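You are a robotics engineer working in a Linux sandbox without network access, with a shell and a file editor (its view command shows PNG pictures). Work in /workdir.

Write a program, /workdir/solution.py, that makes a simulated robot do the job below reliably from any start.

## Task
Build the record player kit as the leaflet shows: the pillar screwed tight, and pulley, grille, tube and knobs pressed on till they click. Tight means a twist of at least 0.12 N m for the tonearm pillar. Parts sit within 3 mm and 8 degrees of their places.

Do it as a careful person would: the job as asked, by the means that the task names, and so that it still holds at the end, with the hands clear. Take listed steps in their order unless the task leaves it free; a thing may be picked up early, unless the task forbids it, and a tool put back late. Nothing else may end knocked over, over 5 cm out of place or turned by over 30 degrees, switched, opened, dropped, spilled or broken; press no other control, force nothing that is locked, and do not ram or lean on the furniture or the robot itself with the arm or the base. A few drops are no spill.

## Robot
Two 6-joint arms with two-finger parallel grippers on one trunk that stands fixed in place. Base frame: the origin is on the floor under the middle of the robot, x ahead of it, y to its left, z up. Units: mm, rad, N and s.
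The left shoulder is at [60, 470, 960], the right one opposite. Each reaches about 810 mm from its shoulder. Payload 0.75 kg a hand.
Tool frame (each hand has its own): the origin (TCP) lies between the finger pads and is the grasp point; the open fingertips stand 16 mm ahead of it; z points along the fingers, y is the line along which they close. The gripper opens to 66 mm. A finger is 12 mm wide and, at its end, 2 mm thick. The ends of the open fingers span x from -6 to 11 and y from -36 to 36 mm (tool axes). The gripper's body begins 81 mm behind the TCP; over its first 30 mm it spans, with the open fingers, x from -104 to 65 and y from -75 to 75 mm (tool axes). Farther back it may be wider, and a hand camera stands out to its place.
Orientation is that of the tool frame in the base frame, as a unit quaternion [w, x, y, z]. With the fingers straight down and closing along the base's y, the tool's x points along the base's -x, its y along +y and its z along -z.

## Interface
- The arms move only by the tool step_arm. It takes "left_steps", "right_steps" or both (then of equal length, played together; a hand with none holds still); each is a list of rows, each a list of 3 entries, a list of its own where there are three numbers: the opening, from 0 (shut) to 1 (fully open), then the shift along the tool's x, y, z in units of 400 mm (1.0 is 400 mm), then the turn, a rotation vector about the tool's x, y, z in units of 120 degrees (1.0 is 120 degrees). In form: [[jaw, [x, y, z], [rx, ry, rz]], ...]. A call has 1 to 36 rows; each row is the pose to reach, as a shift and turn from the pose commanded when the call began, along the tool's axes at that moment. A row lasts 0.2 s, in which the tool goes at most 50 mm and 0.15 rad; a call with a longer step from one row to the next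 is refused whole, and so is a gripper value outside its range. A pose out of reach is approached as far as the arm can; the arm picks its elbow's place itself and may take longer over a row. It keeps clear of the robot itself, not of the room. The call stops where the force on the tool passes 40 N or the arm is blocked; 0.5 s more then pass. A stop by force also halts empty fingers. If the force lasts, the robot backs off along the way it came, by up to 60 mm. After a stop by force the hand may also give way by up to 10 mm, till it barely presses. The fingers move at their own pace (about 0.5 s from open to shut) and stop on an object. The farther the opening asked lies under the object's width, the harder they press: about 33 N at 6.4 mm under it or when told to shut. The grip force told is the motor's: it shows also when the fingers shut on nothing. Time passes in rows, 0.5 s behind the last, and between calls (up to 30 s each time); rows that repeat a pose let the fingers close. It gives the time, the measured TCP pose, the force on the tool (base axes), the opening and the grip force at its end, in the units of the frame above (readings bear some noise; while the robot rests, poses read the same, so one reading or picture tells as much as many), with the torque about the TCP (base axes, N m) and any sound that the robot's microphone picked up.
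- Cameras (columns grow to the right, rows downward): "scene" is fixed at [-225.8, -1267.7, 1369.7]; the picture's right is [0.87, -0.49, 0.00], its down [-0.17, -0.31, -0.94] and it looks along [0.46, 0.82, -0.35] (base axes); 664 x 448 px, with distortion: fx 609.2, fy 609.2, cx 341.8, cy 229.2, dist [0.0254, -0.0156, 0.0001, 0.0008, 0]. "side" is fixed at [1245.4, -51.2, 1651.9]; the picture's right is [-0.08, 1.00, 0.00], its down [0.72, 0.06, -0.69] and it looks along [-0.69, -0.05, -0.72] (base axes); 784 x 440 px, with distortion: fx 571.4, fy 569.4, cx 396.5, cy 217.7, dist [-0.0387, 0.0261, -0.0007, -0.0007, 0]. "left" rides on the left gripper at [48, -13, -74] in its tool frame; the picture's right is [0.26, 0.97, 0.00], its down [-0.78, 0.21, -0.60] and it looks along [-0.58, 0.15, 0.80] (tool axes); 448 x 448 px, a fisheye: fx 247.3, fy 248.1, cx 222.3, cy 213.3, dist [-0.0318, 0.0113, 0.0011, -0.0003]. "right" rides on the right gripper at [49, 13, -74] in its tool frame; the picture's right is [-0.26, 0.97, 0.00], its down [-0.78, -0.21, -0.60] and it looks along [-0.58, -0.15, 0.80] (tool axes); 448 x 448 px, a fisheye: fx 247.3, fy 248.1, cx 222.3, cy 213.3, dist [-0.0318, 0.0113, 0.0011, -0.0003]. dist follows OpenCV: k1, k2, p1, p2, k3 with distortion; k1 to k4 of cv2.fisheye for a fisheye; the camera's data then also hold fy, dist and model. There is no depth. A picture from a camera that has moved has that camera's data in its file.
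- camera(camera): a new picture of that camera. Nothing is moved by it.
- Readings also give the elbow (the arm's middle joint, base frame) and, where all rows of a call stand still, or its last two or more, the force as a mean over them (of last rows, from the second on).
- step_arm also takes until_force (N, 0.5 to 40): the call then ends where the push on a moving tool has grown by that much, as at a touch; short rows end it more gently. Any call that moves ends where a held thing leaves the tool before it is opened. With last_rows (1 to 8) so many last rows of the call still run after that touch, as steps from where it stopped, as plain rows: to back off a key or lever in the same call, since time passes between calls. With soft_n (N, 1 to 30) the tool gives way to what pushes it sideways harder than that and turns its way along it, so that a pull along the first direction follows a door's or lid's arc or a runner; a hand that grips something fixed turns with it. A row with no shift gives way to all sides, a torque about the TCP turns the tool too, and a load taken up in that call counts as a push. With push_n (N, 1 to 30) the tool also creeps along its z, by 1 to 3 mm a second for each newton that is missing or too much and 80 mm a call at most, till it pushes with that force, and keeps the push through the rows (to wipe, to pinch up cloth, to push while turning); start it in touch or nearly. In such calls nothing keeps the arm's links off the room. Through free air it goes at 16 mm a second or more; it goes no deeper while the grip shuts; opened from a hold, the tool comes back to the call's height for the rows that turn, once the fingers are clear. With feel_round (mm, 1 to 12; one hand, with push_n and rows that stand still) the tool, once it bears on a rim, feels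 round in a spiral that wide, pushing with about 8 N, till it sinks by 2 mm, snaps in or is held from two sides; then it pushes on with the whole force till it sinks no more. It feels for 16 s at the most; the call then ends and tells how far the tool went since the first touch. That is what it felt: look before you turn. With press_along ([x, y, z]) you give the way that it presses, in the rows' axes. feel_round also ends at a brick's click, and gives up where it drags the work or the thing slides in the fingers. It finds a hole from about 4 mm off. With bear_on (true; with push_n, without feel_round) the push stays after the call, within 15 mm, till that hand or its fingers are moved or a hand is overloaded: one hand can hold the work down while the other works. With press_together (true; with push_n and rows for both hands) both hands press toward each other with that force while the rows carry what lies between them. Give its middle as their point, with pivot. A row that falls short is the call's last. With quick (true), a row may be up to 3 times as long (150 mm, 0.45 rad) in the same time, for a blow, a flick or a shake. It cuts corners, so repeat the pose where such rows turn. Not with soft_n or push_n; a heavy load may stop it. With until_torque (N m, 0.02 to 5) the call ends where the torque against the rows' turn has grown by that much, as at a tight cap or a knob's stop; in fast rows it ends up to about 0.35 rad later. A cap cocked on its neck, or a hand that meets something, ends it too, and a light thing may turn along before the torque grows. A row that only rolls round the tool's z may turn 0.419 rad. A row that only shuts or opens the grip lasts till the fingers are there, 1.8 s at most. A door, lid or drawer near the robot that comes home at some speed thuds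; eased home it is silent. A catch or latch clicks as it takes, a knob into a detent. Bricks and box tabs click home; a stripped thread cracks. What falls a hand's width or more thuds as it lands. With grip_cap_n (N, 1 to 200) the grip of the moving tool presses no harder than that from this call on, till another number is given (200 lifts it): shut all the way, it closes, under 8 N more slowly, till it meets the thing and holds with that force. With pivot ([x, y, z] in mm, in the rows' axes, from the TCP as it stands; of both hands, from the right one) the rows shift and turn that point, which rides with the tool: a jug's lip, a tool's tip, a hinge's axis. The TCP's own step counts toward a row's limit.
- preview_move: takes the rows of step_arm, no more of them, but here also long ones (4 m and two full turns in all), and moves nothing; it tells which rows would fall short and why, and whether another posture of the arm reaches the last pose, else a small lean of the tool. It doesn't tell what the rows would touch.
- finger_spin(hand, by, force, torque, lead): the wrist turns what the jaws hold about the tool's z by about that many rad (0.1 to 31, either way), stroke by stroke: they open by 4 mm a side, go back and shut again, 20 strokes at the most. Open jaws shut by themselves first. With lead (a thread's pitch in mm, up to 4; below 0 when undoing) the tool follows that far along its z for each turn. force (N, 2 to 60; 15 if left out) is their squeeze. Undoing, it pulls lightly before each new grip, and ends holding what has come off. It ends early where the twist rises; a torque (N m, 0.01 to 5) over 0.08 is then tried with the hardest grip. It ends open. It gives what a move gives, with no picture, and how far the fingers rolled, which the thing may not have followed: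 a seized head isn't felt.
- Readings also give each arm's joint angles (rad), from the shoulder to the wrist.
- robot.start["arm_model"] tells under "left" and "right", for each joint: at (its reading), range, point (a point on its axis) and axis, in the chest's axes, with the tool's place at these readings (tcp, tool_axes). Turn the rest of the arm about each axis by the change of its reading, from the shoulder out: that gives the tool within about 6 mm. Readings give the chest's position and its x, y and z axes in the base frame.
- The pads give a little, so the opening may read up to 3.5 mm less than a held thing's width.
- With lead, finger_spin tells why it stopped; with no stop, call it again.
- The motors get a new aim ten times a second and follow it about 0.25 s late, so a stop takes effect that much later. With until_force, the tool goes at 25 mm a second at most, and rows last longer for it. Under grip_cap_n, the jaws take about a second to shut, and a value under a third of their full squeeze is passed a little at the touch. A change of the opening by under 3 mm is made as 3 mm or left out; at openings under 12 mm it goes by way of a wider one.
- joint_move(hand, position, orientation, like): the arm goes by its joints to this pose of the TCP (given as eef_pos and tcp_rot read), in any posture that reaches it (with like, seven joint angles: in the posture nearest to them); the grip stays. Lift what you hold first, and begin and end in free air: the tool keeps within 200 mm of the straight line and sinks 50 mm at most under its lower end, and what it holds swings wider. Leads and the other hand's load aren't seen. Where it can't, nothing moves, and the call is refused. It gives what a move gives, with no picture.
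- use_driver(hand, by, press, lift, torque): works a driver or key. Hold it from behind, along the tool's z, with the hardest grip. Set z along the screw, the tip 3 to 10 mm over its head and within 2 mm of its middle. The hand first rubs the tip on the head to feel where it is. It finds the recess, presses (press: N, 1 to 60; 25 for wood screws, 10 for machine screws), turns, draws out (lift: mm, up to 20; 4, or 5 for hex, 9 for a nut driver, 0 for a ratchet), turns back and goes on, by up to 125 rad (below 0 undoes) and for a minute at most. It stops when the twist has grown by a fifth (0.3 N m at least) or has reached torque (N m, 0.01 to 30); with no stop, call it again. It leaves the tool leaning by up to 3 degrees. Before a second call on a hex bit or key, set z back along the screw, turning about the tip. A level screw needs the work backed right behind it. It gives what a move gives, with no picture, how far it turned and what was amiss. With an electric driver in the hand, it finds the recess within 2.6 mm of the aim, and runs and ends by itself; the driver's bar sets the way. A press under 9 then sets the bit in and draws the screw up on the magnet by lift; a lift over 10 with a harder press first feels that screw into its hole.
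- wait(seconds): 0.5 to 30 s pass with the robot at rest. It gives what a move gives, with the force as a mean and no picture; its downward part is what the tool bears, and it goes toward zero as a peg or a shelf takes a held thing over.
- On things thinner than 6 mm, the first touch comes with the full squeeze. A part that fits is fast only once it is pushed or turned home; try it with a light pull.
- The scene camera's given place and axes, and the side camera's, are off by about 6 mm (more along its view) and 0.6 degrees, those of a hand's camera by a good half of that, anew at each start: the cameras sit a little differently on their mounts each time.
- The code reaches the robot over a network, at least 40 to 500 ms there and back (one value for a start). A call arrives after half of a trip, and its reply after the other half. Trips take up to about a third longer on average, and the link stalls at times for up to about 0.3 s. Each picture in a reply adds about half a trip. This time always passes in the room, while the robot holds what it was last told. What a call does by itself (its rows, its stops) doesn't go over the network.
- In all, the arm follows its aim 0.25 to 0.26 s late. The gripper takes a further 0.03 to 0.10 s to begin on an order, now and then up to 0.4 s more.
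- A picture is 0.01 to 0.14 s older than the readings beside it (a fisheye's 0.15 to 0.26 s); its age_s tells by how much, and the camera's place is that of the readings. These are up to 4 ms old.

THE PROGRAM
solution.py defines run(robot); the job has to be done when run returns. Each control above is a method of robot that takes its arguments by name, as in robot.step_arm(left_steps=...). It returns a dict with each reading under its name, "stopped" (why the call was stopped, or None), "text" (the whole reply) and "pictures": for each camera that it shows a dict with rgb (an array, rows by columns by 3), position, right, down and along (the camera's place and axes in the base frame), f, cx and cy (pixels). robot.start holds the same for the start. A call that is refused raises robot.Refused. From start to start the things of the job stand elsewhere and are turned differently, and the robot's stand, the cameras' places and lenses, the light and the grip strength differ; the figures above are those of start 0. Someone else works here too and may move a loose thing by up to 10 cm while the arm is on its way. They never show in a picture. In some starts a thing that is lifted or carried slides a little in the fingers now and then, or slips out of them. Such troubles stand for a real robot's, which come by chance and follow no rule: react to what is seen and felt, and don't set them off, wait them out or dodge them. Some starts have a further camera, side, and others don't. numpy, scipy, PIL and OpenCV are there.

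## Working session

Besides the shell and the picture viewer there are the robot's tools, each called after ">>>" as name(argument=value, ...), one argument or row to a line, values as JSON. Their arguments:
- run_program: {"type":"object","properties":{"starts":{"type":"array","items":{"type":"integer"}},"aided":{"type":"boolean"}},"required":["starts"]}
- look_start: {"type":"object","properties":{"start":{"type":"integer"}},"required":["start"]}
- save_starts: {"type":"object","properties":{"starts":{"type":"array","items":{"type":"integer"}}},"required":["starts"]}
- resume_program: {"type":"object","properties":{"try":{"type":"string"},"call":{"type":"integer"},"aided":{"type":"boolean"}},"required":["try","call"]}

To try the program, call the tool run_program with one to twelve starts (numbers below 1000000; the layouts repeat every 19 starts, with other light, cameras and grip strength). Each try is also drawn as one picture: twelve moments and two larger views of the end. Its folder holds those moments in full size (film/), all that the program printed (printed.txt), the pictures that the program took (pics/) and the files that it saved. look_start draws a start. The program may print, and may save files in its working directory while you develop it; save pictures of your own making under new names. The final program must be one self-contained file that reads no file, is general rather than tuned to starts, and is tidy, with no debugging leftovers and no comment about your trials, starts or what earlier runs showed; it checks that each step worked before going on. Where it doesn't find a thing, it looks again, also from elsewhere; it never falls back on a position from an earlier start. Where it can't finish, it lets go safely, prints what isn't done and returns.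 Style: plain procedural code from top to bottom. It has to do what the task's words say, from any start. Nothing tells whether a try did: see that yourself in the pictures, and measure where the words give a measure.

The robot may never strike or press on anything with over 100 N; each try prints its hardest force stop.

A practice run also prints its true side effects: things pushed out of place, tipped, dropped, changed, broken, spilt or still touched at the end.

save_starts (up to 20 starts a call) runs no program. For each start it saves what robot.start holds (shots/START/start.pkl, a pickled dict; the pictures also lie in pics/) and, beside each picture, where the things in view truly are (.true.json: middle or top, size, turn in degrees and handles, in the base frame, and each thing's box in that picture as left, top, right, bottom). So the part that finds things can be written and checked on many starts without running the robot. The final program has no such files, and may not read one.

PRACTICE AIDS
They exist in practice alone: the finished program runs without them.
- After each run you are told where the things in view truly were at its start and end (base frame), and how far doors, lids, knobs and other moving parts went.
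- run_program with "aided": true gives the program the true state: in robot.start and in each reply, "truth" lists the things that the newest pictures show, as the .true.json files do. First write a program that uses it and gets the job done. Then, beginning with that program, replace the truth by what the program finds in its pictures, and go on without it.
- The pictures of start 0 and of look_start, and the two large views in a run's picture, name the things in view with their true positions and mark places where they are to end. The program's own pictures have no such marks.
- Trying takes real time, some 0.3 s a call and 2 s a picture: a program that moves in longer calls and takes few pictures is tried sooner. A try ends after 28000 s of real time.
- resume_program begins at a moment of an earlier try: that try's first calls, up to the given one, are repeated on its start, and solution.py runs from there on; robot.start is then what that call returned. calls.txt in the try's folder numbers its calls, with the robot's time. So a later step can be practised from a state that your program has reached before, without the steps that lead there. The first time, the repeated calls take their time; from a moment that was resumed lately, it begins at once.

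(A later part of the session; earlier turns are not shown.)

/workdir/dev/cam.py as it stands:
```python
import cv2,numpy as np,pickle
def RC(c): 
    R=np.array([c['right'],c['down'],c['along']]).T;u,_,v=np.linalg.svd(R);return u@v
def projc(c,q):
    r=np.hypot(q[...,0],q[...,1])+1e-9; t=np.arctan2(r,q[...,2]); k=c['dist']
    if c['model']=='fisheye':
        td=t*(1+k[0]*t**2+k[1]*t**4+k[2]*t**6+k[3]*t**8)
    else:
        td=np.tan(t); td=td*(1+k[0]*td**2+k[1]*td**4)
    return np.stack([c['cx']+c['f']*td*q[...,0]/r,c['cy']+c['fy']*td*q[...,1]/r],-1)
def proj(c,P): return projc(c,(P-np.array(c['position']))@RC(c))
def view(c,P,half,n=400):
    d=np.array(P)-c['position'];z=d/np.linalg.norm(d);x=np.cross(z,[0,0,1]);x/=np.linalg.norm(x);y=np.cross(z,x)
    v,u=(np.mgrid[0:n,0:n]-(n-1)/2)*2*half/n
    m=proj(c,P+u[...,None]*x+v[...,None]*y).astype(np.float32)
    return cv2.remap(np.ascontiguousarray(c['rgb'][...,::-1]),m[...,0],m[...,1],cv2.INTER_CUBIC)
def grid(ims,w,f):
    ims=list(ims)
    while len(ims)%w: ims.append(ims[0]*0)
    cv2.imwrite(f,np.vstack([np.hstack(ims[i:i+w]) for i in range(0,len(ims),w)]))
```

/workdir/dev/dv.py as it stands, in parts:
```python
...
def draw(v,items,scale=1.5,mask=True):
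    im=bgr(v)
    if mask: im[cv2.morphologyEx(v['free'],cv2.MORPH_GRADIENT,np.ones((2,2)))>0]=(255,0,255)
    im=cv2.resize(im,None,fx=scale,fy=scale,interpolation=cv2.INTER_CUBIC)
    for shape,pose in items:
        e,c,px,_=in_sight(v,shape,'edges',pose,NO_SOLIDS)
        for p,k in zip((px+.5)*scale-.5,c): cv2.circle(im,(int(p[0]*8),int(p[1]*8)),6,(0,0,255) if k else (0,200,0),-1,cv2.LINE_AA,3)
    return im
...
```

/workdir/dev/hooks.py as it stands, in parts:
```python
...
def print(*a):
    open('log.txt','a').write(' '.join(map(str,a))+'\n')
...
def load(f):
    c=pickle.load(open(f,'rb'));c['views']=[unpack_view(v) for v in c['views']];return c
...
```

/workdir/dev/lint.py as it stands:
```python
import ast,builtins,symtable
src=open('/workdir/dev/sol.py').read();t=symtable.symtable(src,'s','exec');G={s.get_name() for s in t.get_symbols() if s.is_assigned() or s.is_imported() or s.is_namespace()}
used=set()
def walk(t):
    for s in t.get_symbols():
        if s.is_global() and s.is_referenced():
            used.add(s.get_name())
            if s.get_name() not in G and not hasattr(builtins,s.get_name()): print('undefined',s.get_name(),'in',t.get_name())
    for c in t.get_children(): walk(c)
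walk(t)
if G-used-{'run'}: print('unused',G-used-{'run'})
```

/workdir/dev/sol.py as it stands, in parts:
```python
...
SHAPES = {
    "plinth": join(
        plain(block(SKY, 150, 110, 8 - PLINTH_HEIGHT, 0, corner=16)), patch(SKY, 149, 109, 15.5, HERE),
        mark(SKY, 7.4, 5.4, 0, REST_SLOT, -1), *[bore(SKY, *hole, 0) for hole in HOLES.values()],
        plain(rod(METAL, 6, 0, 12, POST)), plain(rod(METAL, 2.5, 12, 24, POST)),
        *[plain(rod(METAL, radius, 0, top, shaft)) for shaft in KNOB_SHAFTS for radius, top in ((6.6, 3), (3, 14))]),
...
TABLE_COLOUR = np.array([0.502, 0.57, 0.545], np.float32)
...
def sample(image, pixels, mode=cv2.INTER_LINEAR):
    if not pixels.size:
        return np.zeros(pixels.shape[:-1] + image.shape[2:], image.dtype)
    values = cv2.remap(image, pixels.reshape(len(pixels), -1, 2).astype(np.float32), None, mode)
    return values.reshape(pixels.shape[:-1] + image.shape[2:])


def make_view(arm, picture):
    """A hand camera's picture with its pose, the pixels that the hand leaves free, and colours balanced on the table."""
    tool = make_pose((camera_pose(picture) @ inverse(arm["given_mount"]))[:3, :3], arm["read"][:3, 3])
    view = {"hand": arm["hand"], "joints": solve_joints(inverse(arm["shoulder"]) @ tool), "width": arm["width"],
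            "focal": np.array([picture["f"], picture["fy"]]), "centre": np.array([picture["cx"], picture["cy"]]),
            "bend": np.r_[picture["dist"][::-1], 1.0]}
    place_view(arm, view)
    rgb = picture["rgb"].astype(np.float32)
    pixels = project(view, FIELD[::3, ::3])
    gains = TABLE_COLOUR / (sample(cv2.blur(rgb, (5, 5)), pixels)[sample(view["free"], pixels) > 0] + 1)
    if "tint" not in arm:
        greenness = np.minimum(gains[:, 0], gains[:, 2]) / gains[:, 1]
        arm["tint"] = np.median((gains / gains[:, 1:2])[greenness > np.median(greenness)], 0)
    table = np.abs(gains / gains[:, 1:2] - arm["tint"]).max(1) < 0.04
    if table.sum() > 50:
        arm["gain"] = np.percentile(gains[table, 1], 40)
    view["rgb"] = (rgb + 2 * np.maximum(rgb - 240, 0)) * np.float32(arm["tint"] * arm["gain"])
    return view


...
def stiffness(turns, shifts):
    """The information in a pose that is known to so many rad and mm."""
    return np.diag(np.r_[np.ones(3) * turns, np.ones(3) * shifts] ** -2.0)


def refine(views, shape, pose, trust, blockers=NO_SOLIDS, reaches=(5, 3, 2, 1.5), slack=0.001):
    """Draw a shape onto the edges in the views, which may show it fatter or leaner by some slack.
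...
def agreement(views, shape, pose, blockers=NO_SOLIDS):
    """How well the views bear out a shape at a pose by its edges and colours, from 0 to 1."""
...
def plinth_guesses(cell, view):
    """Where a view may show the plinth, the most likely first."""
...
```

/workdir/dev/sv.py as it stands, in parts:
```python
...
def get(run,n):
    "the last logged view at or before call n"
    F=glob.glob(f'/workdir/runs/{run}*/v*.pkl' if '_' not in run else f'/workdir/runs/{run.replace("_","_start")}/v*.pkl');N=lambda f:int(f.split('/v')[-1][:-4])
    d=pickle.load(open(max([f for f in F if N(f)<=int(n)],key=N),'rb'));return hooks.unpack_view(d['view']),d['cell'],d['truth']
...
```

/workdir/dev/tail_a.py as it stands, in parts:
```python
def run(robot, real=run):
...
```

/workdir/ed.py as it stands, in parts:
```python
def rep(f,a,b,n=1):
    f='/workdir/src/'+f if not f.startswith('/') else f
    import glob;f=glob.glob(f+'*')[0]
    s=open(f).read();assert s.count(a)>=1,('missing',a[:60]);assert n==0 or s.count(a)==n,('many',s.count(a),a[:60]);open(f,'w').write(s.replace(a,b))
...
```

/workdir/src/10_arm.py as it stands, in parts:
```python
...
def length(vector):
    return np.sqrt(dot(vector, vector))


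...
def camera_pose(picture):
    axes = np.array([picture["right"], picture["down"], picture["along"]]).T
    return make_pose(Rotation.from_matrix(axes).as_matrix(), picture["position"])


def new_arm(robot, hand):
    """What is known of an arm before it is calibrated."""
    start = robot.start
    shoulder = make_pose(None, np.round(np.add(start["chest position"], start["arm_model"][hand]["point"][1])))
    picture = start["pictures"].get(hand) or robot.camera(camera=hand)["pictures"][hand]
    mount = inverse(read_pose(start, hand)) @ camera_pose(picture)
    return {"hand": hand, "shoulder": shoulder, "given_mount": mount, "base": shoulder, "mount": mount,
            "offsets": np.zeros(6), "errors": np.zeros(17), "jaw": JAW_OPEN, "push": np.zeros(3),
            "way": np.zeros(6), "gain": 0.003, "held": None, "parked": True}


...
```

```bash
cd /workdir && cat src/90_run.py dev/tail_a.py dev/hooks.py dev/lg.sh build.sh ed.py
```

```text
# ---------------------------------------------------------------- the job

STEPS = ("survey", "plinth", *KIT)
EXPOSED = {"idler", "hub", "platter", "adapter", "rest", "tonearm", "counterweight", "cartridge"}    # parts that a knock may unseat
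PATIENCE = 24    # how many actions a step may take


def new_cell(robot):
    """All that the program knows."""
    cell = {
        "robot": robot, "dice": np.random.default_rng(0), "clicks": 0,
        "views": [], "sightings": [],    # of the survey
        "poses": {"robot": HERE},        # of the things whose places are known
        "last seen": {},                 # places of the other parts
        "fitted": {},                    # poses of the parts on the plinth, in its frame
        "unchecked": set(),              # those of them that need a look
        "fast": {},                      # whether a part has clicked or is tight
        "done": set(), "searches": Counter(), "pressed": Counter(),
        **{hand: new_arm(robot, hand) for hand in HANDS}}
    note_readings(cell, robot.start)
    return cell


def seek(cell, name):
    """Look for a part round the place where it was last seen, farther afield each time. Whatever else has moved there is found anew."""
    poses, last = cell["poses"], cell["last seen"].get(name)
    cell["searches"][name] += 1
    if cell["searches"][name] == 1 and last is not None and KIT[name]["parent"] in cell["done"]:
        if length((last - middle(name, seat_of(cell, name)))[:2]) < 30 + radius_of(name) / 2:
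            cell["fitted"][name] = inverse(poses["plinth"]) @ seat_of(cell, name)
            set_plinth(cell, poses["plinth"])
            inspect(cell, name)
            if name in poses:
                return
    views, radius = [], 130 * cell["searches"][name] ** 2
    for hand in HANDS:
        places = np.array([place for place in reachable_field(cell, hand) if nearest_hand(cell, place) == hand
                           and (last is None or length((place - last)[:2]) < radius)])
        if len(places) > 5:
            views += look_over(cell, hand, places, 2 + len(places) // 35)
    for view in best_views(views, poses["plinth"][:3, 3], 130, 1):
        track_plinth(cell, view)
    for tray in TRAYS:
        showing = best_views(views, poses[tray][:3, 3], 120, 4)
        if showing:
            moved_tray = find_furniture(cell, tray, showing, poses[tray][:3, 3])
            if agreement(showing, SHAPES[tray], moved_tray) > 1.3 * agreement(showing, SHAPES[tray], poses[tray]):
                poses[tray] = moved_tray
    for other in KIT.keys() & poses.keys() - cell["fitted"].keys():
        showing = best_views(views, middle(other, poses[other]), radius_of(other), 3)
        if len(showing) == 3 and not still_there(cell, other, showing):
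            forget(cell, other)
    for other in SEARCH_ORDER:
        if other not in poses:
            spot(cell, other, views)


def draw_plinth_near(cell):
    """Take the next action that brings the plinth into easy reach."""
    stands, in_the_way = plan_way(cell)
    lost = [name for name in KIT if name not in cell["poses"] and cell["searches"][name] < 2]
    if lost:
        seek(cell, lost[0])
    elif length((stands[-1] - stands[0])[:3, 3]) < 40 or cell["pressed"]["plinth"] > 4:
        cell["done"].add("plinth")
    elif in_the_way:
        holds, widths, poor = holds_of(in_the_way[0])
        plan = best_grasp(cell, in_the_way[0], holds, widths, dict.fromkeys(HANDS, poor))
        pick_up(cell, in_the_way[0], plan)
        put_aside(dict(cell, poses={**cell["poses"], "plinth 1": stands[len(stands) // 2], "plinth 2": stands[-1]}), plan["hand"])
    else:
        cell["pressed"]["plinth"] += 1
        slide_plinth(cell, stands)


def carry(cell, name):
    """Take a part to its seat, or to the next stop on the way there."""
    plan = plan_pick(cell, name)
    hand = plan["hand"]
    pick_up(cell, name, plan)
    pose, final = plan_put(cell, hand, plan["stops"])
    if not final:
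        put_down(cell, hand, pose)
    elif name == "cartridge":
        hold_down(cell, hand, pose @ inverse(cell[hand]["held pose"]))
        put_in(cell, hand, pose)
        press(cell, name)
    else:
        put_in(cell, hand, pose)


def install(cell, name):
    """Take the next action toward a part's sitting home in its seat."""
    kit, pressed = KIT[name], cell["pressed"][name]
    aside, proud, lean = seat_error(cell, name) if name in cell["fitted"] else (np.inf,) * 3
    fast = cell["fast"].get(name) if kit["click"] or name == "pillar" else True
    if name not in cell["poses"]:
        seek(cell, name)
    elif fast and np.hypot(aside, proud) < (2.8 if pressed else 2) and lean < 0.1:
        cell["done"].add(name)
        if kit["round"]:
            cell["fitted"][name] = inverse(cell["poses"]["plinth"]) @ seat_of(cell, name)
            set_plinth(cell, cell["poses"]["plinth"])
        if name == STEPS[-1]:
            cell["unchecked"] |= EXPOSED
    elif pressed < 2 and name != "counterweight" and aside < 6 and proud < kit["depth"] - 1.5 and lean < 0.3:
        cell["unchecked"].add(name)
        cell["pressed"][name] += 1
        (screw_tight if name == "pillar" else press)(cell, name)
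    else:
        cell["unchecked"].add(name)
        carry(cell, name)


def empty_hands(cell):
    """Take both hands off the work, and lay aside what they still hold."""
    ease_off(cell)
    for hand in HANDS:
        arm = cell[hand]
        if arm["held"] and arm["width"] > 2.5:
            put_aside(cell, hand)
        elif arm["held"]:
            let_go(cell, hand)


def build(cell):
    """Work through the steps, one action at a time. After a setback the work so far is checked and, if need be, done again."""
    actions, shaken = Counter(), False
    while max(actions.values(), default=0) < PATIENCE:
        covered = {"idler", "hub"} if "platter" in cell["fitted"] else set()
        unchecked = [name for name in KIT if name in cell["fitted"] and name in cell["unchecked"] - covered]
        step = next((step for step in STEPS if step not in cell["done"]), None)
        if not step and not unchecked:
            return
        try:
            empty_hands(cell)
            if shaken and step != "survey":
                locate_plinth(cell, active_hand(cell, cell["poses"]["plinth"][:3, 3]))
                shaken = False
            elif unchecked:
                cell["done"].discard(unchecked[0])
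                inspect(cell, unchecked[0])
            else:
                actions[step] += 1
                if step == "survey":
                    survey(cell)
                    cell["done"].add(step)
                elif step == "plinth":
                    draw_plinth_near(cell)
                else:
                    install(cell, step)
        except (Setback, cell["robot"].Refused) as trouble:
            print("Setback:", trouble)
            actions[step] += 1
            shaken = True
            if any(cell[hand]["held"] and floor_at(cell, cell[hand]["tool"][:3, 3]) > TABLE + TRAY_HEIGHT for hand in HANDS):
                cell["unchecked"] |= EXPOSED


def run(robot):
    cell = new_cell(robot)
    try:
        for hand in HANDS:
            jump(cell, hand, park_joints(cell[hand]))
        build(cell)
        empty_hands(cell)
    except (Setback, robot.Refused) as trouble:
        print("Stopped:", trouble)
    for hand in HANDS:
        park(cell, hand)
    left = [name for name in KIT if name not in cell["done"]]
    print("Not done: " + ", ".join(left) if left else "The record player is built.")


def run(robot, real=run):
    import sys,traceback;sys.path.insert(0,'/workdir/dev');import hooks
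    G=globals();hooks.wrap(robot,G);cell=hooks.resume(robot,G);hooks.spies(G);G['PATIENCE']=14
    try:
        if cell is None: return real(robot)
        exec(open('/workdir/dev/pre.py').read())
        build(cell)
    except Exception:
        print('CRASH',traceback.format_exc())
import pickle,numpy as np,time,os,glob,json
np.set_printoptions(precision=1,suppress=True,linewidth=220)
def print(*a):
    open('log.txt','a').write(' '.join(map(str,a))+'\n')
def pv(v):
    m=float(v['rgb'].max());return dict(v,rgb=(v['rgb']*(255/m)+.5).astype(np.uint8),scale=m/255)
def pack(cell,views=True):
    c={k:v for k,v in cell.items() if k not in('robot',)};c['reply']={'clock':cell['reply'].get('clock')}
    c['views']=[v.get('file') or pv(v) for v in cell['views']] if views else []
    for h in('left','right'):
        c[h]=dict(c[h])
        if 'open view' in c[h]: c[h]['open view']={k:v for k,v in c[h]['open view'].items() if k!='rgb'}
    return c
def unpack_view(v):
    if isinstance(v,str): v=dict(pickle.load(open(v,'rb'))['view'],file=v)
    v['rgb']=v['rgb'].astype(np.float32)*np.float32(v['scale']);return v
def load(f):
    c=pickle.load(open(f,'rb'));c['views']=[unpack_view(v) for v in c['views']];return c
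IDX='/workdir/dev/index.txt'
def key(c): return [*c['left']['read'][:3,3],*c['right']['read'][:3,3]]
S={'n':0,'truth':{},'t0':time.time()}
def checkpoint(cell,label):
    f=os.path.abspath('ck%d.pkl'%S['arm_n']);pickle.dump(pack(cell),open(f,'wb'))
    open(IDX,'a').write(json.dumps([f,S['arm_n'],key(cell)])+'\n');print('== %s: call %d, clock %.0f, cpu %.0f, real %.0f'%(label,S['arm_n'],cell['reply']['clock'],time.process_time(),time.time()-S['t0']))
def resume(robot,G):
    st=robot.start
    if st['clock']<1: return None
    k=np.r_[st['left_eef_pos'],st['right_eef_pos']];I=[json.loads(l) for l in open(IDX)];I=[i for i in I if os.path.exists(i[0])][::-1]
    f,n,kk=min(I,key=lambda i:round(np.abs(k-i[2]).sum(),1));print('resume',f,n,np.abs(k-kk).max().round(1));S['n']=S['arm_n']=n
    cell=load(f);cell['robot']=robot;cell.setdefault('fitted',{});cell.setdefault('clicks',0);cell.setdefault('fast',{n:True for n in cell['fitted']})
    if '/dev/cell' in f: cell['poses']=pickle.load(open(f.replace('/cell','/found'),'rb'))
    for h in('left','right'): cell[h].setdefault('push',np.zeros(3))
    for v in cell['views']: G['place_view'](cell[v['hand']],v)
    G['note_readings'](cell,st);return cell
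def wrap(robot,G):
    for m in('step_arm','joint_move','camera','finger_spin','wait','preview_move','use_driver'):
        def mk(m,f):
            def g(**k):
                S['n']+=1;r=f(**k)
                if m not in('camera','preview_move'): S['arm_n']=S['n']
                if m=='camera': S['truth']={**S['truth'],**{t['name']:t for t in r.get('truth',[])}}
                extra={a:b for a,b in r.items() if a not in('text','clock','pictures','truth') and not a.startswith(('left','right','chest','stops so')) and b}
                if extra or m=='finger_spin' or 'push_n' in k: print('  #%d'%S['n'],' | '.join(l for l in r['text'].split('\n') if not l.startswith(('left','right','chest','clock','stops so'))).replace('; the commanded pose is now the measured one','').replace('it sank and bears again, or is held from two sides','SANK').replace('tool went since the first touch','went').replace('stopped in row','row'))
                return r
            return g
        setattr(robot,m,mk(m,getattr(robot,m)))
    look=G['look']
    def look2(cell,hand):
        v=look(cell,hand);f=os.path.abspath('v%d.pkl'%S['n']);c=pack(cell,False);c.pop('sightings');c.pop('truth',0)
        pickle.dump({'view':pv(v),'cell':c,'truth':S['truth']},open(f,'wb'));v['file']=f;return v
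    G['look']=look2
def spy(G,name,fmt):
    f=G[name]
    def g(*a,**k):
        r=f(*a,**k);s=fmt(r,*a,**k)
        if s: print('  #%d %s %s'%(S['n'],name,s))
        return r
    G[name]=g
TN={'speaker':'small speaker','tonearm':'tonearm','motor':'small motor','tube':'amplifier tube'}
def truth_of(T,n):
    r=[t for t in T if (t['name']==TN[n] if n in TN else n.split()[0] in t['name'])];return r[-1] if r and 'knob' not in n else None
def true_miss(G,n):
    T=list(S['truth'].values());t,p=truth_of(T,n),truth_of(T,'plinth')
    if t and p: return 'TRUE %s tilt %s'%(G['transform'](G['inverse'](G['on_table'](*p['centre'][:2],np.radians(p['yaw']))),np.array(t['centre'])),t.get('tilt'))
def true_off(G,c,n):
    T=list(S['truth'].values());t,p=truth_of(T,n),truth_of(T,'plinth')
    if n not in c['poses']: return 'NOT FOUND true %s'%(t and [t['centre'],t.get('tilt')])
    m=G['middle'](n,c['poses'][n]);tilt=np.degrees(np.arccos(c['poses'][n][2,2].clip(-1,1)))
    return 'at %s t%.0f'%(m.round(),tilt)+(' true off %s t%s'%((t['centre']-m).round(),t.get('tilt')) if t else '')
def spies(G):
    G['print']=print
    tw=lambda p:G['to_twist'](p)*[57.3,57.3,57.3,1,1,1];tr=G['transform'];inv=G['inverse']
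    ag=G['agreement'];A=[]
    def ag2(*a,**k):
        r=ag(*a,**k);A.append(r);del A[:-12];return r
    G['agreement']=ag2
    spy(G,'reach_in',lambda r,c,h,g:'seen %.2f miss %s width %s'%(A[-1] if A else 0,tr(inv(g)@c[h]['tool'],G['PINCH'])-G['PINCH'],c[h]['width']))
    spy(G,'plan_pick',lambda r,c,n:'%s %s w%d/%d pitch %.0f lean %.0f cost %.1f %s'%(n,r['hand'],r['width'],r['span'],np.degrees(np.arccos(-r['hold'][2,2].clip(-1,1))),np.degrees(np.arccos(-r['tool'][2,2].clip(-1,1))),r['cost'],true_off(G,c,n)))
    spy(G,'plan_put',lambda r,c,h,s:'%s lean %.0f'%('seat' if r[1] else 'stop %s'%r[0][:2,3].round(),np.degrees(np.arccos(-(r[0]@inv(c[h]['held pose']))[2,2].clip(-1,1)))))
    spy(G,'plan_slide',lambda r,c,s:'%s %s -> %s (goal %s)'%(r[0],r[2][0,:2,3],r[2][-1,:2,3],s[-1,:2,3]))
    spy(G,'locate_plinth',lambda r,c,h:'%s yaw %.1f'%(c['poses']['plinth'][:2,3],np.degrees(G['heading'](c['poses']['plinth'][:3,0]))))
    spy(G,'find',lambda r,c,n,v:'%s %.2f'%(n,r[0]) if r[0]<.3 else '')
    spy(G,'examine',lambda r,c,n,*a:'%s %.2f'%(n,r[0])+(' ends %.2f %.2f'%tuple(A[-2:]) if n in('hub','pillar') else ''))
    spy(G,'spot',lambda r,c,n,v:n+' '+true_off(G,c,n))
    spy(G,'put_aside',lambda r,*a:'ok')
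    spy(G,'inspect',lambda r,c,n:'%s %.2f at %s err %s %s'%(n,max(A[-len(np.arange(0,G['KIT'][n]['depth']+3,4)):]),G['middle'](n,c['fitted'][n]),np.array(G['seat_error'](c,n))*[1,1,57.3],true_miss(G,n)) if n in c['fitted'] else '%s NOT SEEN %s'%(n,true_miss(G,n)))
    spy(G,'track_plinth',lambda r,*a:'NONE' if r is None else '')
    f=G['sight_held']
    def sh(c,v):
        a=c[v['hand']];p=a['held pose'];f(c,v);print('  #%d held %.2f moved %s w %s tilt %.0f/%s'%(S['n'],ag([v],G['shape_of'](a['held']),v['tool']@a['held pose']),tw(G['shift'](*-G['PINCH'])@a['held pose']@inv(p)@G['shift'](*G['PINCH']))[[1,3,5]],a['width'],np.degrees(np.arccos(min(1,(a['tool']@a['held pose'])[2,2]))),(truth_of(S['truth'].values(),a['held']) or {}).get('tilt')))
    G['sight_held']=sh
    eh=G['empty_hands']
    def eh2(c):
        eh(c)
        if S.get('ck')!=S['arm_n'] and not c['views']: S['ck']=S['arm_n'];checkpoint(c,next((s for s in G['STEPS'] if s not in c['done']),'end'))
        if os.path.exists('STOP') or os.path.exists('/workdir/dev/STOP'): G['PATIENCE']=0;raise G['Setback']('dev stop')
    G['empty_hands']=eh2
    pl=G['play']
    def play(c,h,aims,**k):
        a=c[h];a0,j0=a['aim'],a['joints'];r=pl(c,h,aims,**k)
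        open('trace.txt','a').write('#%d %s n%d daim %s dq %s lead %s F %s w %s\n'%(S['n'],h[0],len(aims),(a['aim']-a0)*1e3,(a['joints']-j0)*1e3,(a['aim']-a['joints']-G['sag'](a,a['joints']))*1e3,c['reply'][h+'_ft_force'],a['width']))
        R=c['reply'];open('raw.txt','a').write(json.dumps([S['n'],h,a['held'],list(a['aim']),list(a['joints']),R[h+'_joint angles'],R[h+'_ft_force'],R[h+'_torque'],list(a['push'])])+'\n')
        return r
    G['play']=play
#!/bin/bash
# lg.sh run_start [from [to]] : compact log
f=/workdir/runs/${1/_/_start}/log.txt
awk -v a=${2:-0} -v b=${3:-99999} '{if(match($0,/^  #[0-9]+/))n=substr($0,4,RLENGTH-3)+0; if(n>=a&&n<=b)print}' $f | grep -v "^==" | grep -v "spot.*true off \[ *-\?[0-9]\. *-\?[0-9]\. *-\?[0-9]\.\]\|spot knob . at" | cut -c1-170 | sed 's/^ *//; s/  */ /g; s/\[ /[/g; s/ | row 2 ([a-z]* hand)//; s/\. / /g; s/\.\]/]/g; s/plan_//; s/reach_in //; s/true off/off/' | awk '/ (pick|inspect|slide|find|locate_plinth) |^Setback/{printf "\n"} {printf "%s; ",$0} END{print ""}'
#!/bin/bash
# usage: build.sh [dev tail files]
cd /workdir; cat src/*.py "$@" > solution.py; cat src/*.py > dev/sol.py; python3 -m py_compile solution.py
python3 dev/lint.py
def rep(f,a,b,n=1):
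    f='/workdir/src/'+f if not f.startswith('/') else f
    import glob;f=glob.glob(f+'*')[0]
    s=open(f).read();assert s.count(a)>=1,('missing',a[:60]);assert n==0 or s.count(a)==n,('many',s.count(a),a[:60]);open(f,'w').write(s.replace(a,b))
def fn(name,new):
    """replace top-level def by name in any src file"""
    import glob,re
    for f in sorted(glob.glob('/workdir/src/*.py')):
        s=open(f).read();m=re.search(r'^def '+name+r'\(.*?(?=\n\n\n|\Z)',s,re.S|re.M)
        if m:
            t=s[:m.start()]+new.strip('\n')+s[m.end():] if new.strip() else s[:m.start()-3]+s[m.end():]
            open(f,'w').write(t.rstrip('\n')+'\n');return
    raise KeyError(name)
```

```bash
cd /workdir && cat dev/rp.py dev/cr.py dev/sv.py; ls runs/032_start1918 | head -30; ls runs/032_start1918/pics | head; df -h /workdir | tail -1; du -sh runs
```

```text
# replay helpers: survey views of a run with the calibration at call n
from dv import *
from sv import get
import hooks
from t3 import truth_of
def replay(run,n,first=0):
    v,c,T=get(run,n);F=glob.glob(f'/workdir/runs/{run.replace("_","_start")}/v*.pkl');N=lambda f:int(f.split('/v')[-1][:-4])
    V=[dict(hooks.unpack_view(f),n=N(f)) for f in sorted(F,key=N) if first<=N(f)<=int(n)]
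    for v in V: place_view(c[v['hand']],v)
    return c,V,list(T.values())
if __name__=='__main__':
  ims=[]
  for a in sys.argv[1:]:
    run,n,name,*first=a.split(':');c,V,T=replay(run,n,int(first[0]) if first else 0);c['poses'].pop(name,0);t=truth_of(T,name);tc=np.array(t['centre']);print(a,tc,t['tilt'],len(V))
    for pl,h in itertools.islice(likely_places(c,name,V),6):
        s,p=find_at(c,name,V,pl);print('  %s heat %.2f score %.2f'%(pl,h,s),p is not None and (middle(name,p)-tc).round(),p is not None and np.degrees(np.arccos(p[2,2])).round())
    s,p=find_at(c,name,V,tc*[1,1,0]+754*UP);print('  at truth %.2f'%s,(middle(name,p)-tc).round(),np.degrees(np.arccos(p[2,2])).round())
    B=best_views(V,tc,radius_of(name),4,obstacles(c));print('  agree',[round(agreement([v],shape_of(name),p,obstacles(c)),2) for v in B])
    ims+=[crop(v,shape_of(name),p,230,str(v['n']),radius_of(name)+18,i>0) for i,v in enumerate(B[:1]+B+B)][:5]
  grid(ims,5,'/workdir/v/a.png')
# cr.py name run call ... : close crops of a part as the cell believed it (held or placed); name may change between
from dv import *
from sv import get
ims=[];n=None
for a in sys.argv[1:]:
    if a[0]=='-': continue
    if '_' in a: run=a;continue
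    if not a[0].isdigit(): n=a.replace('knob','knob ');continue
    v,c,T=get(run,a);arm=c[v['hand']];p=v['tool']@arm['held pose'] if arm['held']==n else c['poses'].get(n)
    if p is not None: ims.append(crop(v,shape_of(n),p,260,run[4:]+' '+a,dots='-d' in sys.argv))
grid(ims,min(6,len(ims)),'/workdir/v/a.png')
# sv.py run call[r] ... : show logged views with overlays (r: raw); -z zoom on the pinch
from dv import *
import hooks
def get(run,n):
    "the last logged view at or before call n"
    F=glob.glob(f'/workdir/runs/{run}*/v*.pkl' if '_' not in run else f'/workdir/runs/{run.replace("_","_start")}/v*.pkl');N=lambda f:int(f.split('/v')[-1][:-4])
    d=pickle.load(open(max([f for f in F if N(f)<=int(n)],key=N),'rb'));return hooks.unpack_view(d['view']),d['cell'],d['truth']
if __name__=='__main__':
    ims=[];A=[a for a in sys.argv[1:] if a[0]!='-'];run=A[0];z='-z' in sys.argv
    for a in A[1:]:
        if '_' in a: run=a;continue
        v,c,T=get(run,a.rstrip('r'));arm=c[v['hand']]
        items=[(shape_of(n),p) for n,p in c['poses'].items() if n not in('robot','leaflet') and length(p[:3,3]-v['pose'][:3,3])<350]
        if arm['held']: items.append((shape_of(arm['held']),v['tool']@arm['held pose']))
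        im=draw(v,[] if a.endswith('r') else items,2.2 if z else 1,False);im=im[150:550,290:690].copy() if z else im[:385].copy()
        cv2.putText(im,a,(3,14),0,.5,(0,255,255),1);ims.append(im)
    grid(ims,min(4,len(ims)),'/workdir/v/a.png')
calls.txt
ck2.pkl
film
film.png
log.txt
pics
printed.txt
raw.txt
solution.py
trace.txt
v11.pkl
v14.pkl
v17.pkl
v20.pkl
v23.pkl
v26.pkl
v29.pkl
v32.pkl
v35.pkl
v38.pkl
v41.pkl
v44.pkl
v47.pkl
v5.pkl
v50.pkl
v53.pkl
v56.pkl
v59.pkl
v62.pkl
v65.pkl
000_left.json
000_left.png
000_right.json
000_right.png
000_scene.json
000_scene.png
000_side.json
000_side.png
006_left.json
006_left.png
/dev/vda        252G  9.1G   73G  12% /
4.5G	runs
```

```bash
cd /workdir && dev/lg.sh 032_1918; cat dev/t3.py; cat dev/prep.py; cat dev/t11.py
```

```text
Setback: the plinth doesn't show; 
Setback: the plinth doesn't show; 
Setback: the plinth doesn't show; 
Setback: the plinth doesn't show; 
Setback: the plinth doesn't show; 
Setback: the plinth doesn't show; 
Setback: the plinth doesn't show; Not done: motor, bush, pulley, idler, hub, platter, adapter, rest, pillar, tonearm, counterweight, cartridge, tube, speaker, grille, knob 1, knob 2; 
from dv import *
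import hooks
ORDER=SEARCH_ORDER
TN={'speaker':'small speaker','tonearm':'tonearm','motor':'small motor','tube':'amplifier tube'}
def truth_of(T,n):
    r=[t for t in T if (t['name']==TN[n] if n in TN else n.split()[0] in t['name'])];return r[-1] if r and 'knob' not in n else None
if __name__=='__main__':
  ims=[];sol.print=lambda *a:0
  for s in map(int,sys.argv[1:]):
    cell=hooks.load(f'/workdir/dev/cell{s}.pkl');cell['fitted']={};V=cell['views'];o=[];t0=time.time()
    cell['poses']=P={k:v for k,v in pickle.load(open(f'found{s}.pkl','rb')).items() if k not in KIT}
    tp=truth_of(cell['truth'],'plinth');W=shift(*tp['centre'][:2],780)@turn('z',np.radians(tp['yaw']))@inverse(P['plinth'])
    for n in ORDER:
        c,p=find(cell,n,V);tr=truth_of(cell['truth'],n);txt='%02d'%(c*100)
        if p is None: o.append(n+' NONE');continue
        if c<CLEAR or n in('hub','pillar','tonearm'): c,p=polish(cell,n,best_views(V,middle(n,p),radius_of(n),5,obstacles(cell)),p);txt+='>%02d'%(c*100)
        else: p=right_way_round(n,[],p,NO_SOLIDS)
        P[n]=p;m=middle(n,p);e=length(transform(W,m)-tr['centre']) if tr else 0;tilt=np.degrees(np.arccos(np.clip(p[2,2],-1,1)))
        bad=tr and (e>14 or (n!='counterweight' and abs(tilt-tr['tilt'])>8 and not (KIT[n]['reversible'] and abs(180-tilt-tr['tilt'])<8)))
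        if bad and n=='hub': P[n]=flipped(n,p)
        o.append(txt+('!%s e%.0f t%.0f/%d'%(n,e,tilt,tr['tilt']) if bad else ''))
    print(s,'%.0fs'%(time.time()-t0),' '.join(o),flush=True);pickle.dump(P,open(f'/workdir/dev/found{s}.pkl','wb'))
import sys;sys.path.insert(0,'/workdir/dev')
from dv import *
def prep(s,upto):
    cell=pickle.load(open(f'/workdir/dev/cell{s}.pkl','rb'));cell['views']=[];cell['fitted']={};cell['poses']=P=pickle.load(open(f'/workdir/dev/found{s}.pkl','rb'))
    P['plinth']=plan_way(cell)[0][-1]
    for n in KIT:
        if n==upto: break
        P[n]=seat_of(cell,n)
    return cell
if __name__=='__main__':
  for s,n in((9,'tonearm'),(8,'tube'),(7,'cartridge'),(13,'cartridge')):
    cell=prep(s,n);P=cell['poses'];holds,widths,poor=holds_of(n);print(s,n,P[n].round(2),[t for t in cell['truth'] if n in t['name']][-1])
    pit=np.degrees(np.arctan2(holds[:,0,2]+holds[:,1,2],-holds[:,2,2])).round()
    for h in HANDS:
        g=grasp_costs(cell,h,n,P[n],holds,widths)[1].min(1);l=seating_costs(cell,h,n,holds,widths)[1].min(1)
        print(h,'grasp',sorted({(int(w),int(p)) for w,p in zip(widths[g<99],pit[g<99])}),g.min());print('  seat',sorted({(int(w),int(p)) for w,p in zip(widths[l<3],pit[l<3])})[::3],l.min())
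# plan all picks offline
from dv import *
for s in map(int,sys.argv[1:]):
    cell=pickle.load(open(f'cell{s}.pkl','rb'));cell['views']=[];cell['fitted']={};cell['poses']=P=pickle.load(open(f'found{s}.pkl','rb'));t0=time.time();o=[]
    for k in range(4):
        w,inway=plan_way(cell)
        if length((w[-1]-w[0])[:3,3])<40: break
        h,H,w=plan_slide(cell,w);o+=["slide %s %s %s %s %s"%(h[0],w[0][:2,3].round(),w[-1][:2,3].round(),np.degrees(np.arcsin(H[2,:2])).round(),inway or '')]
        P['plinth']=w[-1]
    for n in KIT:
        if n in P:
            p=plan_pick(cell,n);d=min(length((middle(n,P[n])-cell[h]['shoulder'][:3,3])[:2]) for h in HANDS)
            if np.isinf(p['cost']): o.append('%s NONE(d%.0f t%.0f)'%(n.upper(),d,np.degrees(np.arccos(P[n][2,2]))))
            elif p['cost']>3 and (n not in('tube','pillar') or p['cost']>6.5): o.append('%s %.1f p%.0f%s'%(n,p['cost'],np.degrees(np.arccos(-p['hold'][2,2])),' SKEW%d'%p['span'] if p['span']>p['width'] else ''))
        else: o.append(n+'?')
        P[n]=seat_of(cell,n)
    o.append('hub %s'%[int(length((P['pillar']-cell[h]['shoulder'])[:2,3])) for h in HANDS])
    print(s,'%.0fs'%(time.time()-t0),'; '.join(o),flush=True)
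```

```bash
cd /workdir && cat dev/dv.py && rm -f v/a.png && python3 -c "
import cv2,numpy as np,glob
F=sorted(glob.glob('runs/032_start1918/pics/0*_left.png'))[1:4]+sorted(glob.glob('runs/032_start1902/pics/0*_left.png'))[8:20:4]
ims=[cv2.imread(f) for f in F]
print(F)
for im in ims: print([np.percentile(im[100:300,100:350,k],[10,50,90]) for k in (2,1,0)])
cv2.imwrite('v/a.png',np.vstack([np.hstack(ims[:3]),np.hstack(ims[3:6])]))
"
```

```text
import sys,pickle,time,glob
sys.path.insert(0,'/workdir/dev')
from sol import *
import sol
from cam import grid
np.set_printoptions(precision=2,suppress=True,linewidth=200)
def bgr(v): return np.clip(v['rgb'][...,::-1]*300,0,255).astype(np.uint8)
def draw(v,items,scale=1.5,mask=True):
    im=bgr(v)
    if mask: im[cv2.morphologyEx(v['free'],cv2.MORPH_GRADIENT,np.ones((2,2)))>0]=(255,0,255)
    im=cv2.resize(im,None,fx=scale,fy=scale,interpolation=cv2.INTER_CUBIC)
    for shape,pose in items:
        e,c,px,_=in_sight(v,shape,'edges',pose,NO_SOLIDS)
        for p,k in zip((px+.5)*scale-.5,c): cv2.circle(im,(int(p[0]*8),int(p[1]*8)),6,(0,0,255) if k else (0,200,0),-1,cv2.LINE_AA,3)
    return im
def crop(v,shape,pose,n=240,text='',half=None,dots=True):
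    H=transform(pose,shape['hull']);P=(H.max(0)+H.min(0))/2;half=half or length(H-P).max()+6
    eye=v['pose'][:3,3];z=unit(P-eye);x=unit(np.cross(v['pose'][:3,1],z));y=np.cross(z,x)
    b,a=(np.mgrid[0:n,0:n]-(n-1)/2)*2*half/n
    m=project(v,P+a[...,None]*x+b[...,None]*y);im=cv2.remap(bgr(v),m,None,cv2.INTER_CUBIC)
    if dots:
        e,c,px,_=in_sight(v,shape,'edges',pose,NO_SOLIDS);q=transform(pose,e['point'])-eye
        uv=np.c_[q@x,q@y]/(q@z)[:,None]*length(P-eye)*n/2/half+(n-1)/2
        for p,k in zip(uv,c): cv2.circle(im,(int(p[0]*8),int(p[1]*8)),7,(255,0,255) if k else (0,200,0),-1,cv2.LINE_AA,3)
    cv2.putText(im,text,(2,11),0,.4,(0,0,0),3);cv2.putText(im,text,(2,11),0,.4,(255,255,255),1)
    return im
['runs/032_start1918/pics/006_left.png', 'runs/032_start1918/pics/009_left.png', 'runs/032_start1918/pics/013_left.png', 'runs/032_start1902/pics/033_left.png', 'runs/032_start1902/pics/048_left.png', 'runs/032_start1902/pics/062_left.png']
[array([ 78., 254., 255.]), array([ 76., 254., 255.]), array([ 73., 248., 255.])]
[array([ 68., 254., 255.]), array([ 65., 254., 255.]), array([ 62., 251., 255.])]
[array([ 79., 228., 255.]), array([ 67., 223., 255.]), array([ 57., 198., 254.])]
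[array([ 62., 204., 227.]), array([ 58., 215., 241.]), array([ 50., 194., 214.])]
[array([ 69., 133., 237.]), array([ 67., 129., 243.]), array([ 54. , 126.5, 218. ])]
[array([ 67., 144., 241.]), array([ 64., 139., 247.]), array([ 57., 136., 224.])]
```

View /workdir/v/a.png

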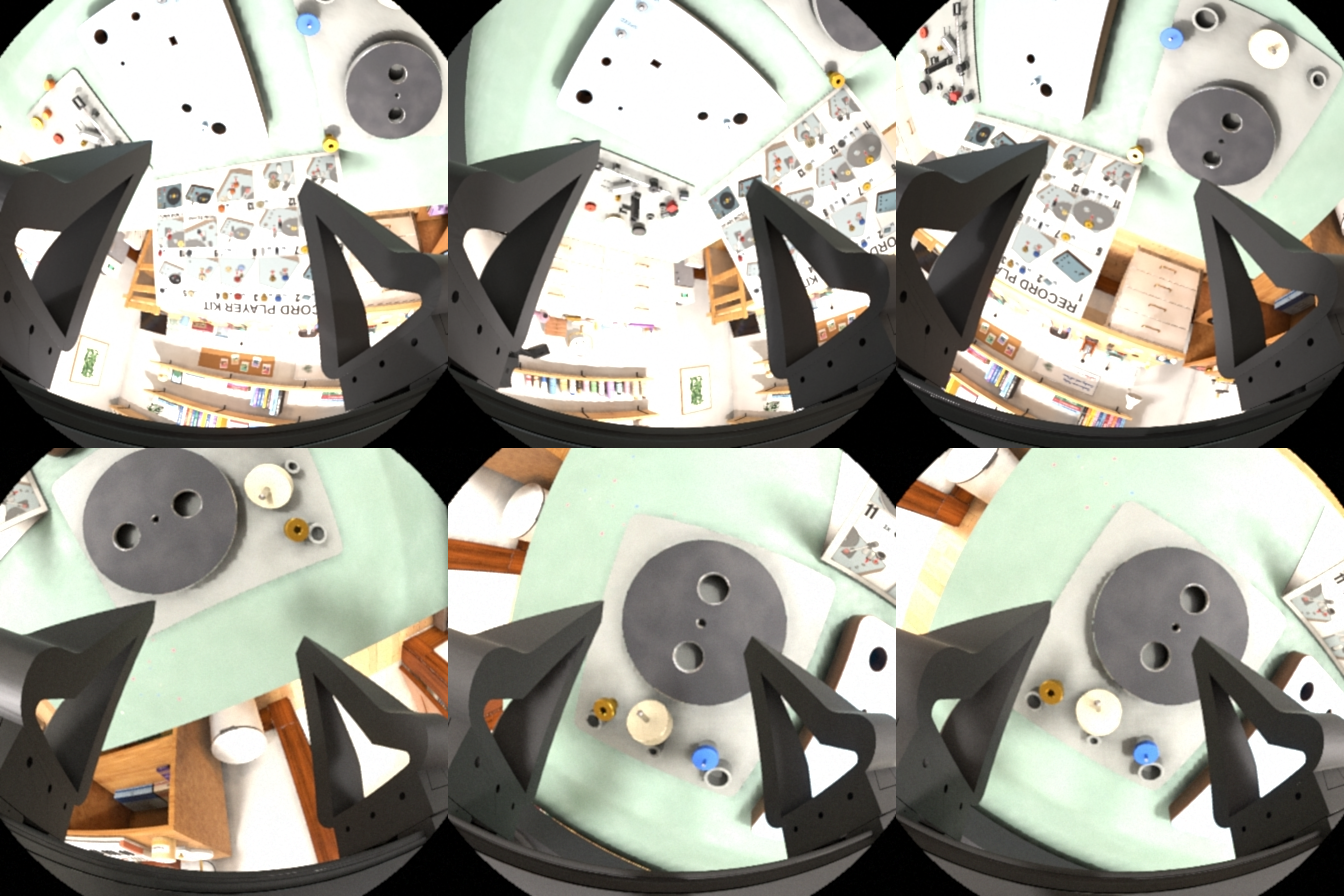

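```bash
cd /workdir && cat runs/032_start1918/pics/006_left.json; echo; python3 - <<'E'
from ed import *
rep('30','''    gains = TABLE_COLOUR / (sample(cv2.blur(rgb, (5, 5)), pixels)[sample(view["free"], pixels) > 0] + 1)
''','''    colours = sample(cv2.blur(rgb, (5, 5)), pixels)
    gains = TABLE_COLOUR / (colours[(sample(view["free"], pixels) > 0) & (colours.max(-1) < 250)] + 1)
''')
rep('30','''    view["rgb"] = (rgb + 2 * np.maximum(rgb - 240, 0)) * np.float32(arm["tint"] * arm["gain"])
''','''    burnt = np.maximum(rgb - 240, 0) / 15
    view["rgb"] = np.float32(arm["gain"] * (rgb * arm["tint"] + burnt * (280 * arm["tint"].max() - 255 * arm["tint"])))
''')
rep('30','''and colours balanced on the table."""''','''and colours balanced on the table.
    What is burnt out stays white."""''')
E
./build.sh dev/tail_a.py; cat > dev/raw.py <<'E'
# rebuild views of a run from its raw pictures
from dv import *
from sv import get
import json,hooks
def rawview(run,n,arms):
    v,c,T=get(run,n);h=v['hand'];d='/workdir/runs/'+run.replace('_','_start')
    F=glob.glob(d+f'/pics/*_{h}.json');cam=(c[h]['read']@c[h]['given_mount'])[:3,3]
    f=min(F,key=lambda f:length(json.load(open(f))['position']-cam));j=json.load(open(f))
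    j['rgb']=cv2.imread(f[:-4]+'png')[...,::-1];j.setdefault('f',j.get('fx'))
    a=arms.setdefault(h,{'gain':.003});a.update({k:x for k,x in c[h].items() if k not in('tint','gain')})
    return make_view(a,j),c,T
if __name__=='__main__':
    arms={};ims=[]
    for n in (5,8,11,14):
        v,c,T=rawview('032_1918',n,arms);sh=SHAPES['plinth'];print(arms['left']['tint'],arms['left']['gain']*255)
        R=[refine([v],sh,g,stiffness(0.05,20),reaches=(12,8,5,3,2,1.5))[0] for g in plinth_guesses(c,v)];S=[agreement([v],sh,p) for p in R];print(n,np.round(S,2))
        ims.append(draw(v,[(sh,R[np.argmax(S)])],1,False)[:300])
    grid(ims,4,'/workdir/v/a.png')
E
cd dev; export OMP_NUM_THREADS=1; rm -f ../v/a.png; python3 raw.py
```

```text
{"position": [419.2, 146.1, 1094.1], "right": [0.4334, 0.8963, -0.0946], "down": [0.5292, -0.1681, 0.8316], "along": [0.7295, -0.4104, -0.5473], "f": 247.3, "cx": 222.3, "cy": 213.3, "fy": 248.1, "dist": [-0.0318, 0.0113, 0.0011, -0.0003], "model": "fisheye", "age_s": 0.201}
[0.9 1.  1. ] 0.6434337
5 [0.5 0.1 0.1]
[0.9 1.  1. ] 0.63410956
8 [0.5 0.2 0.1]
[0.9 1.  1. ] 0.6519408
11 [0.5 0.1 0.1]
[0.9 1.  1. ] 0.6369308
14 [0.5 0.2 0.1]
```

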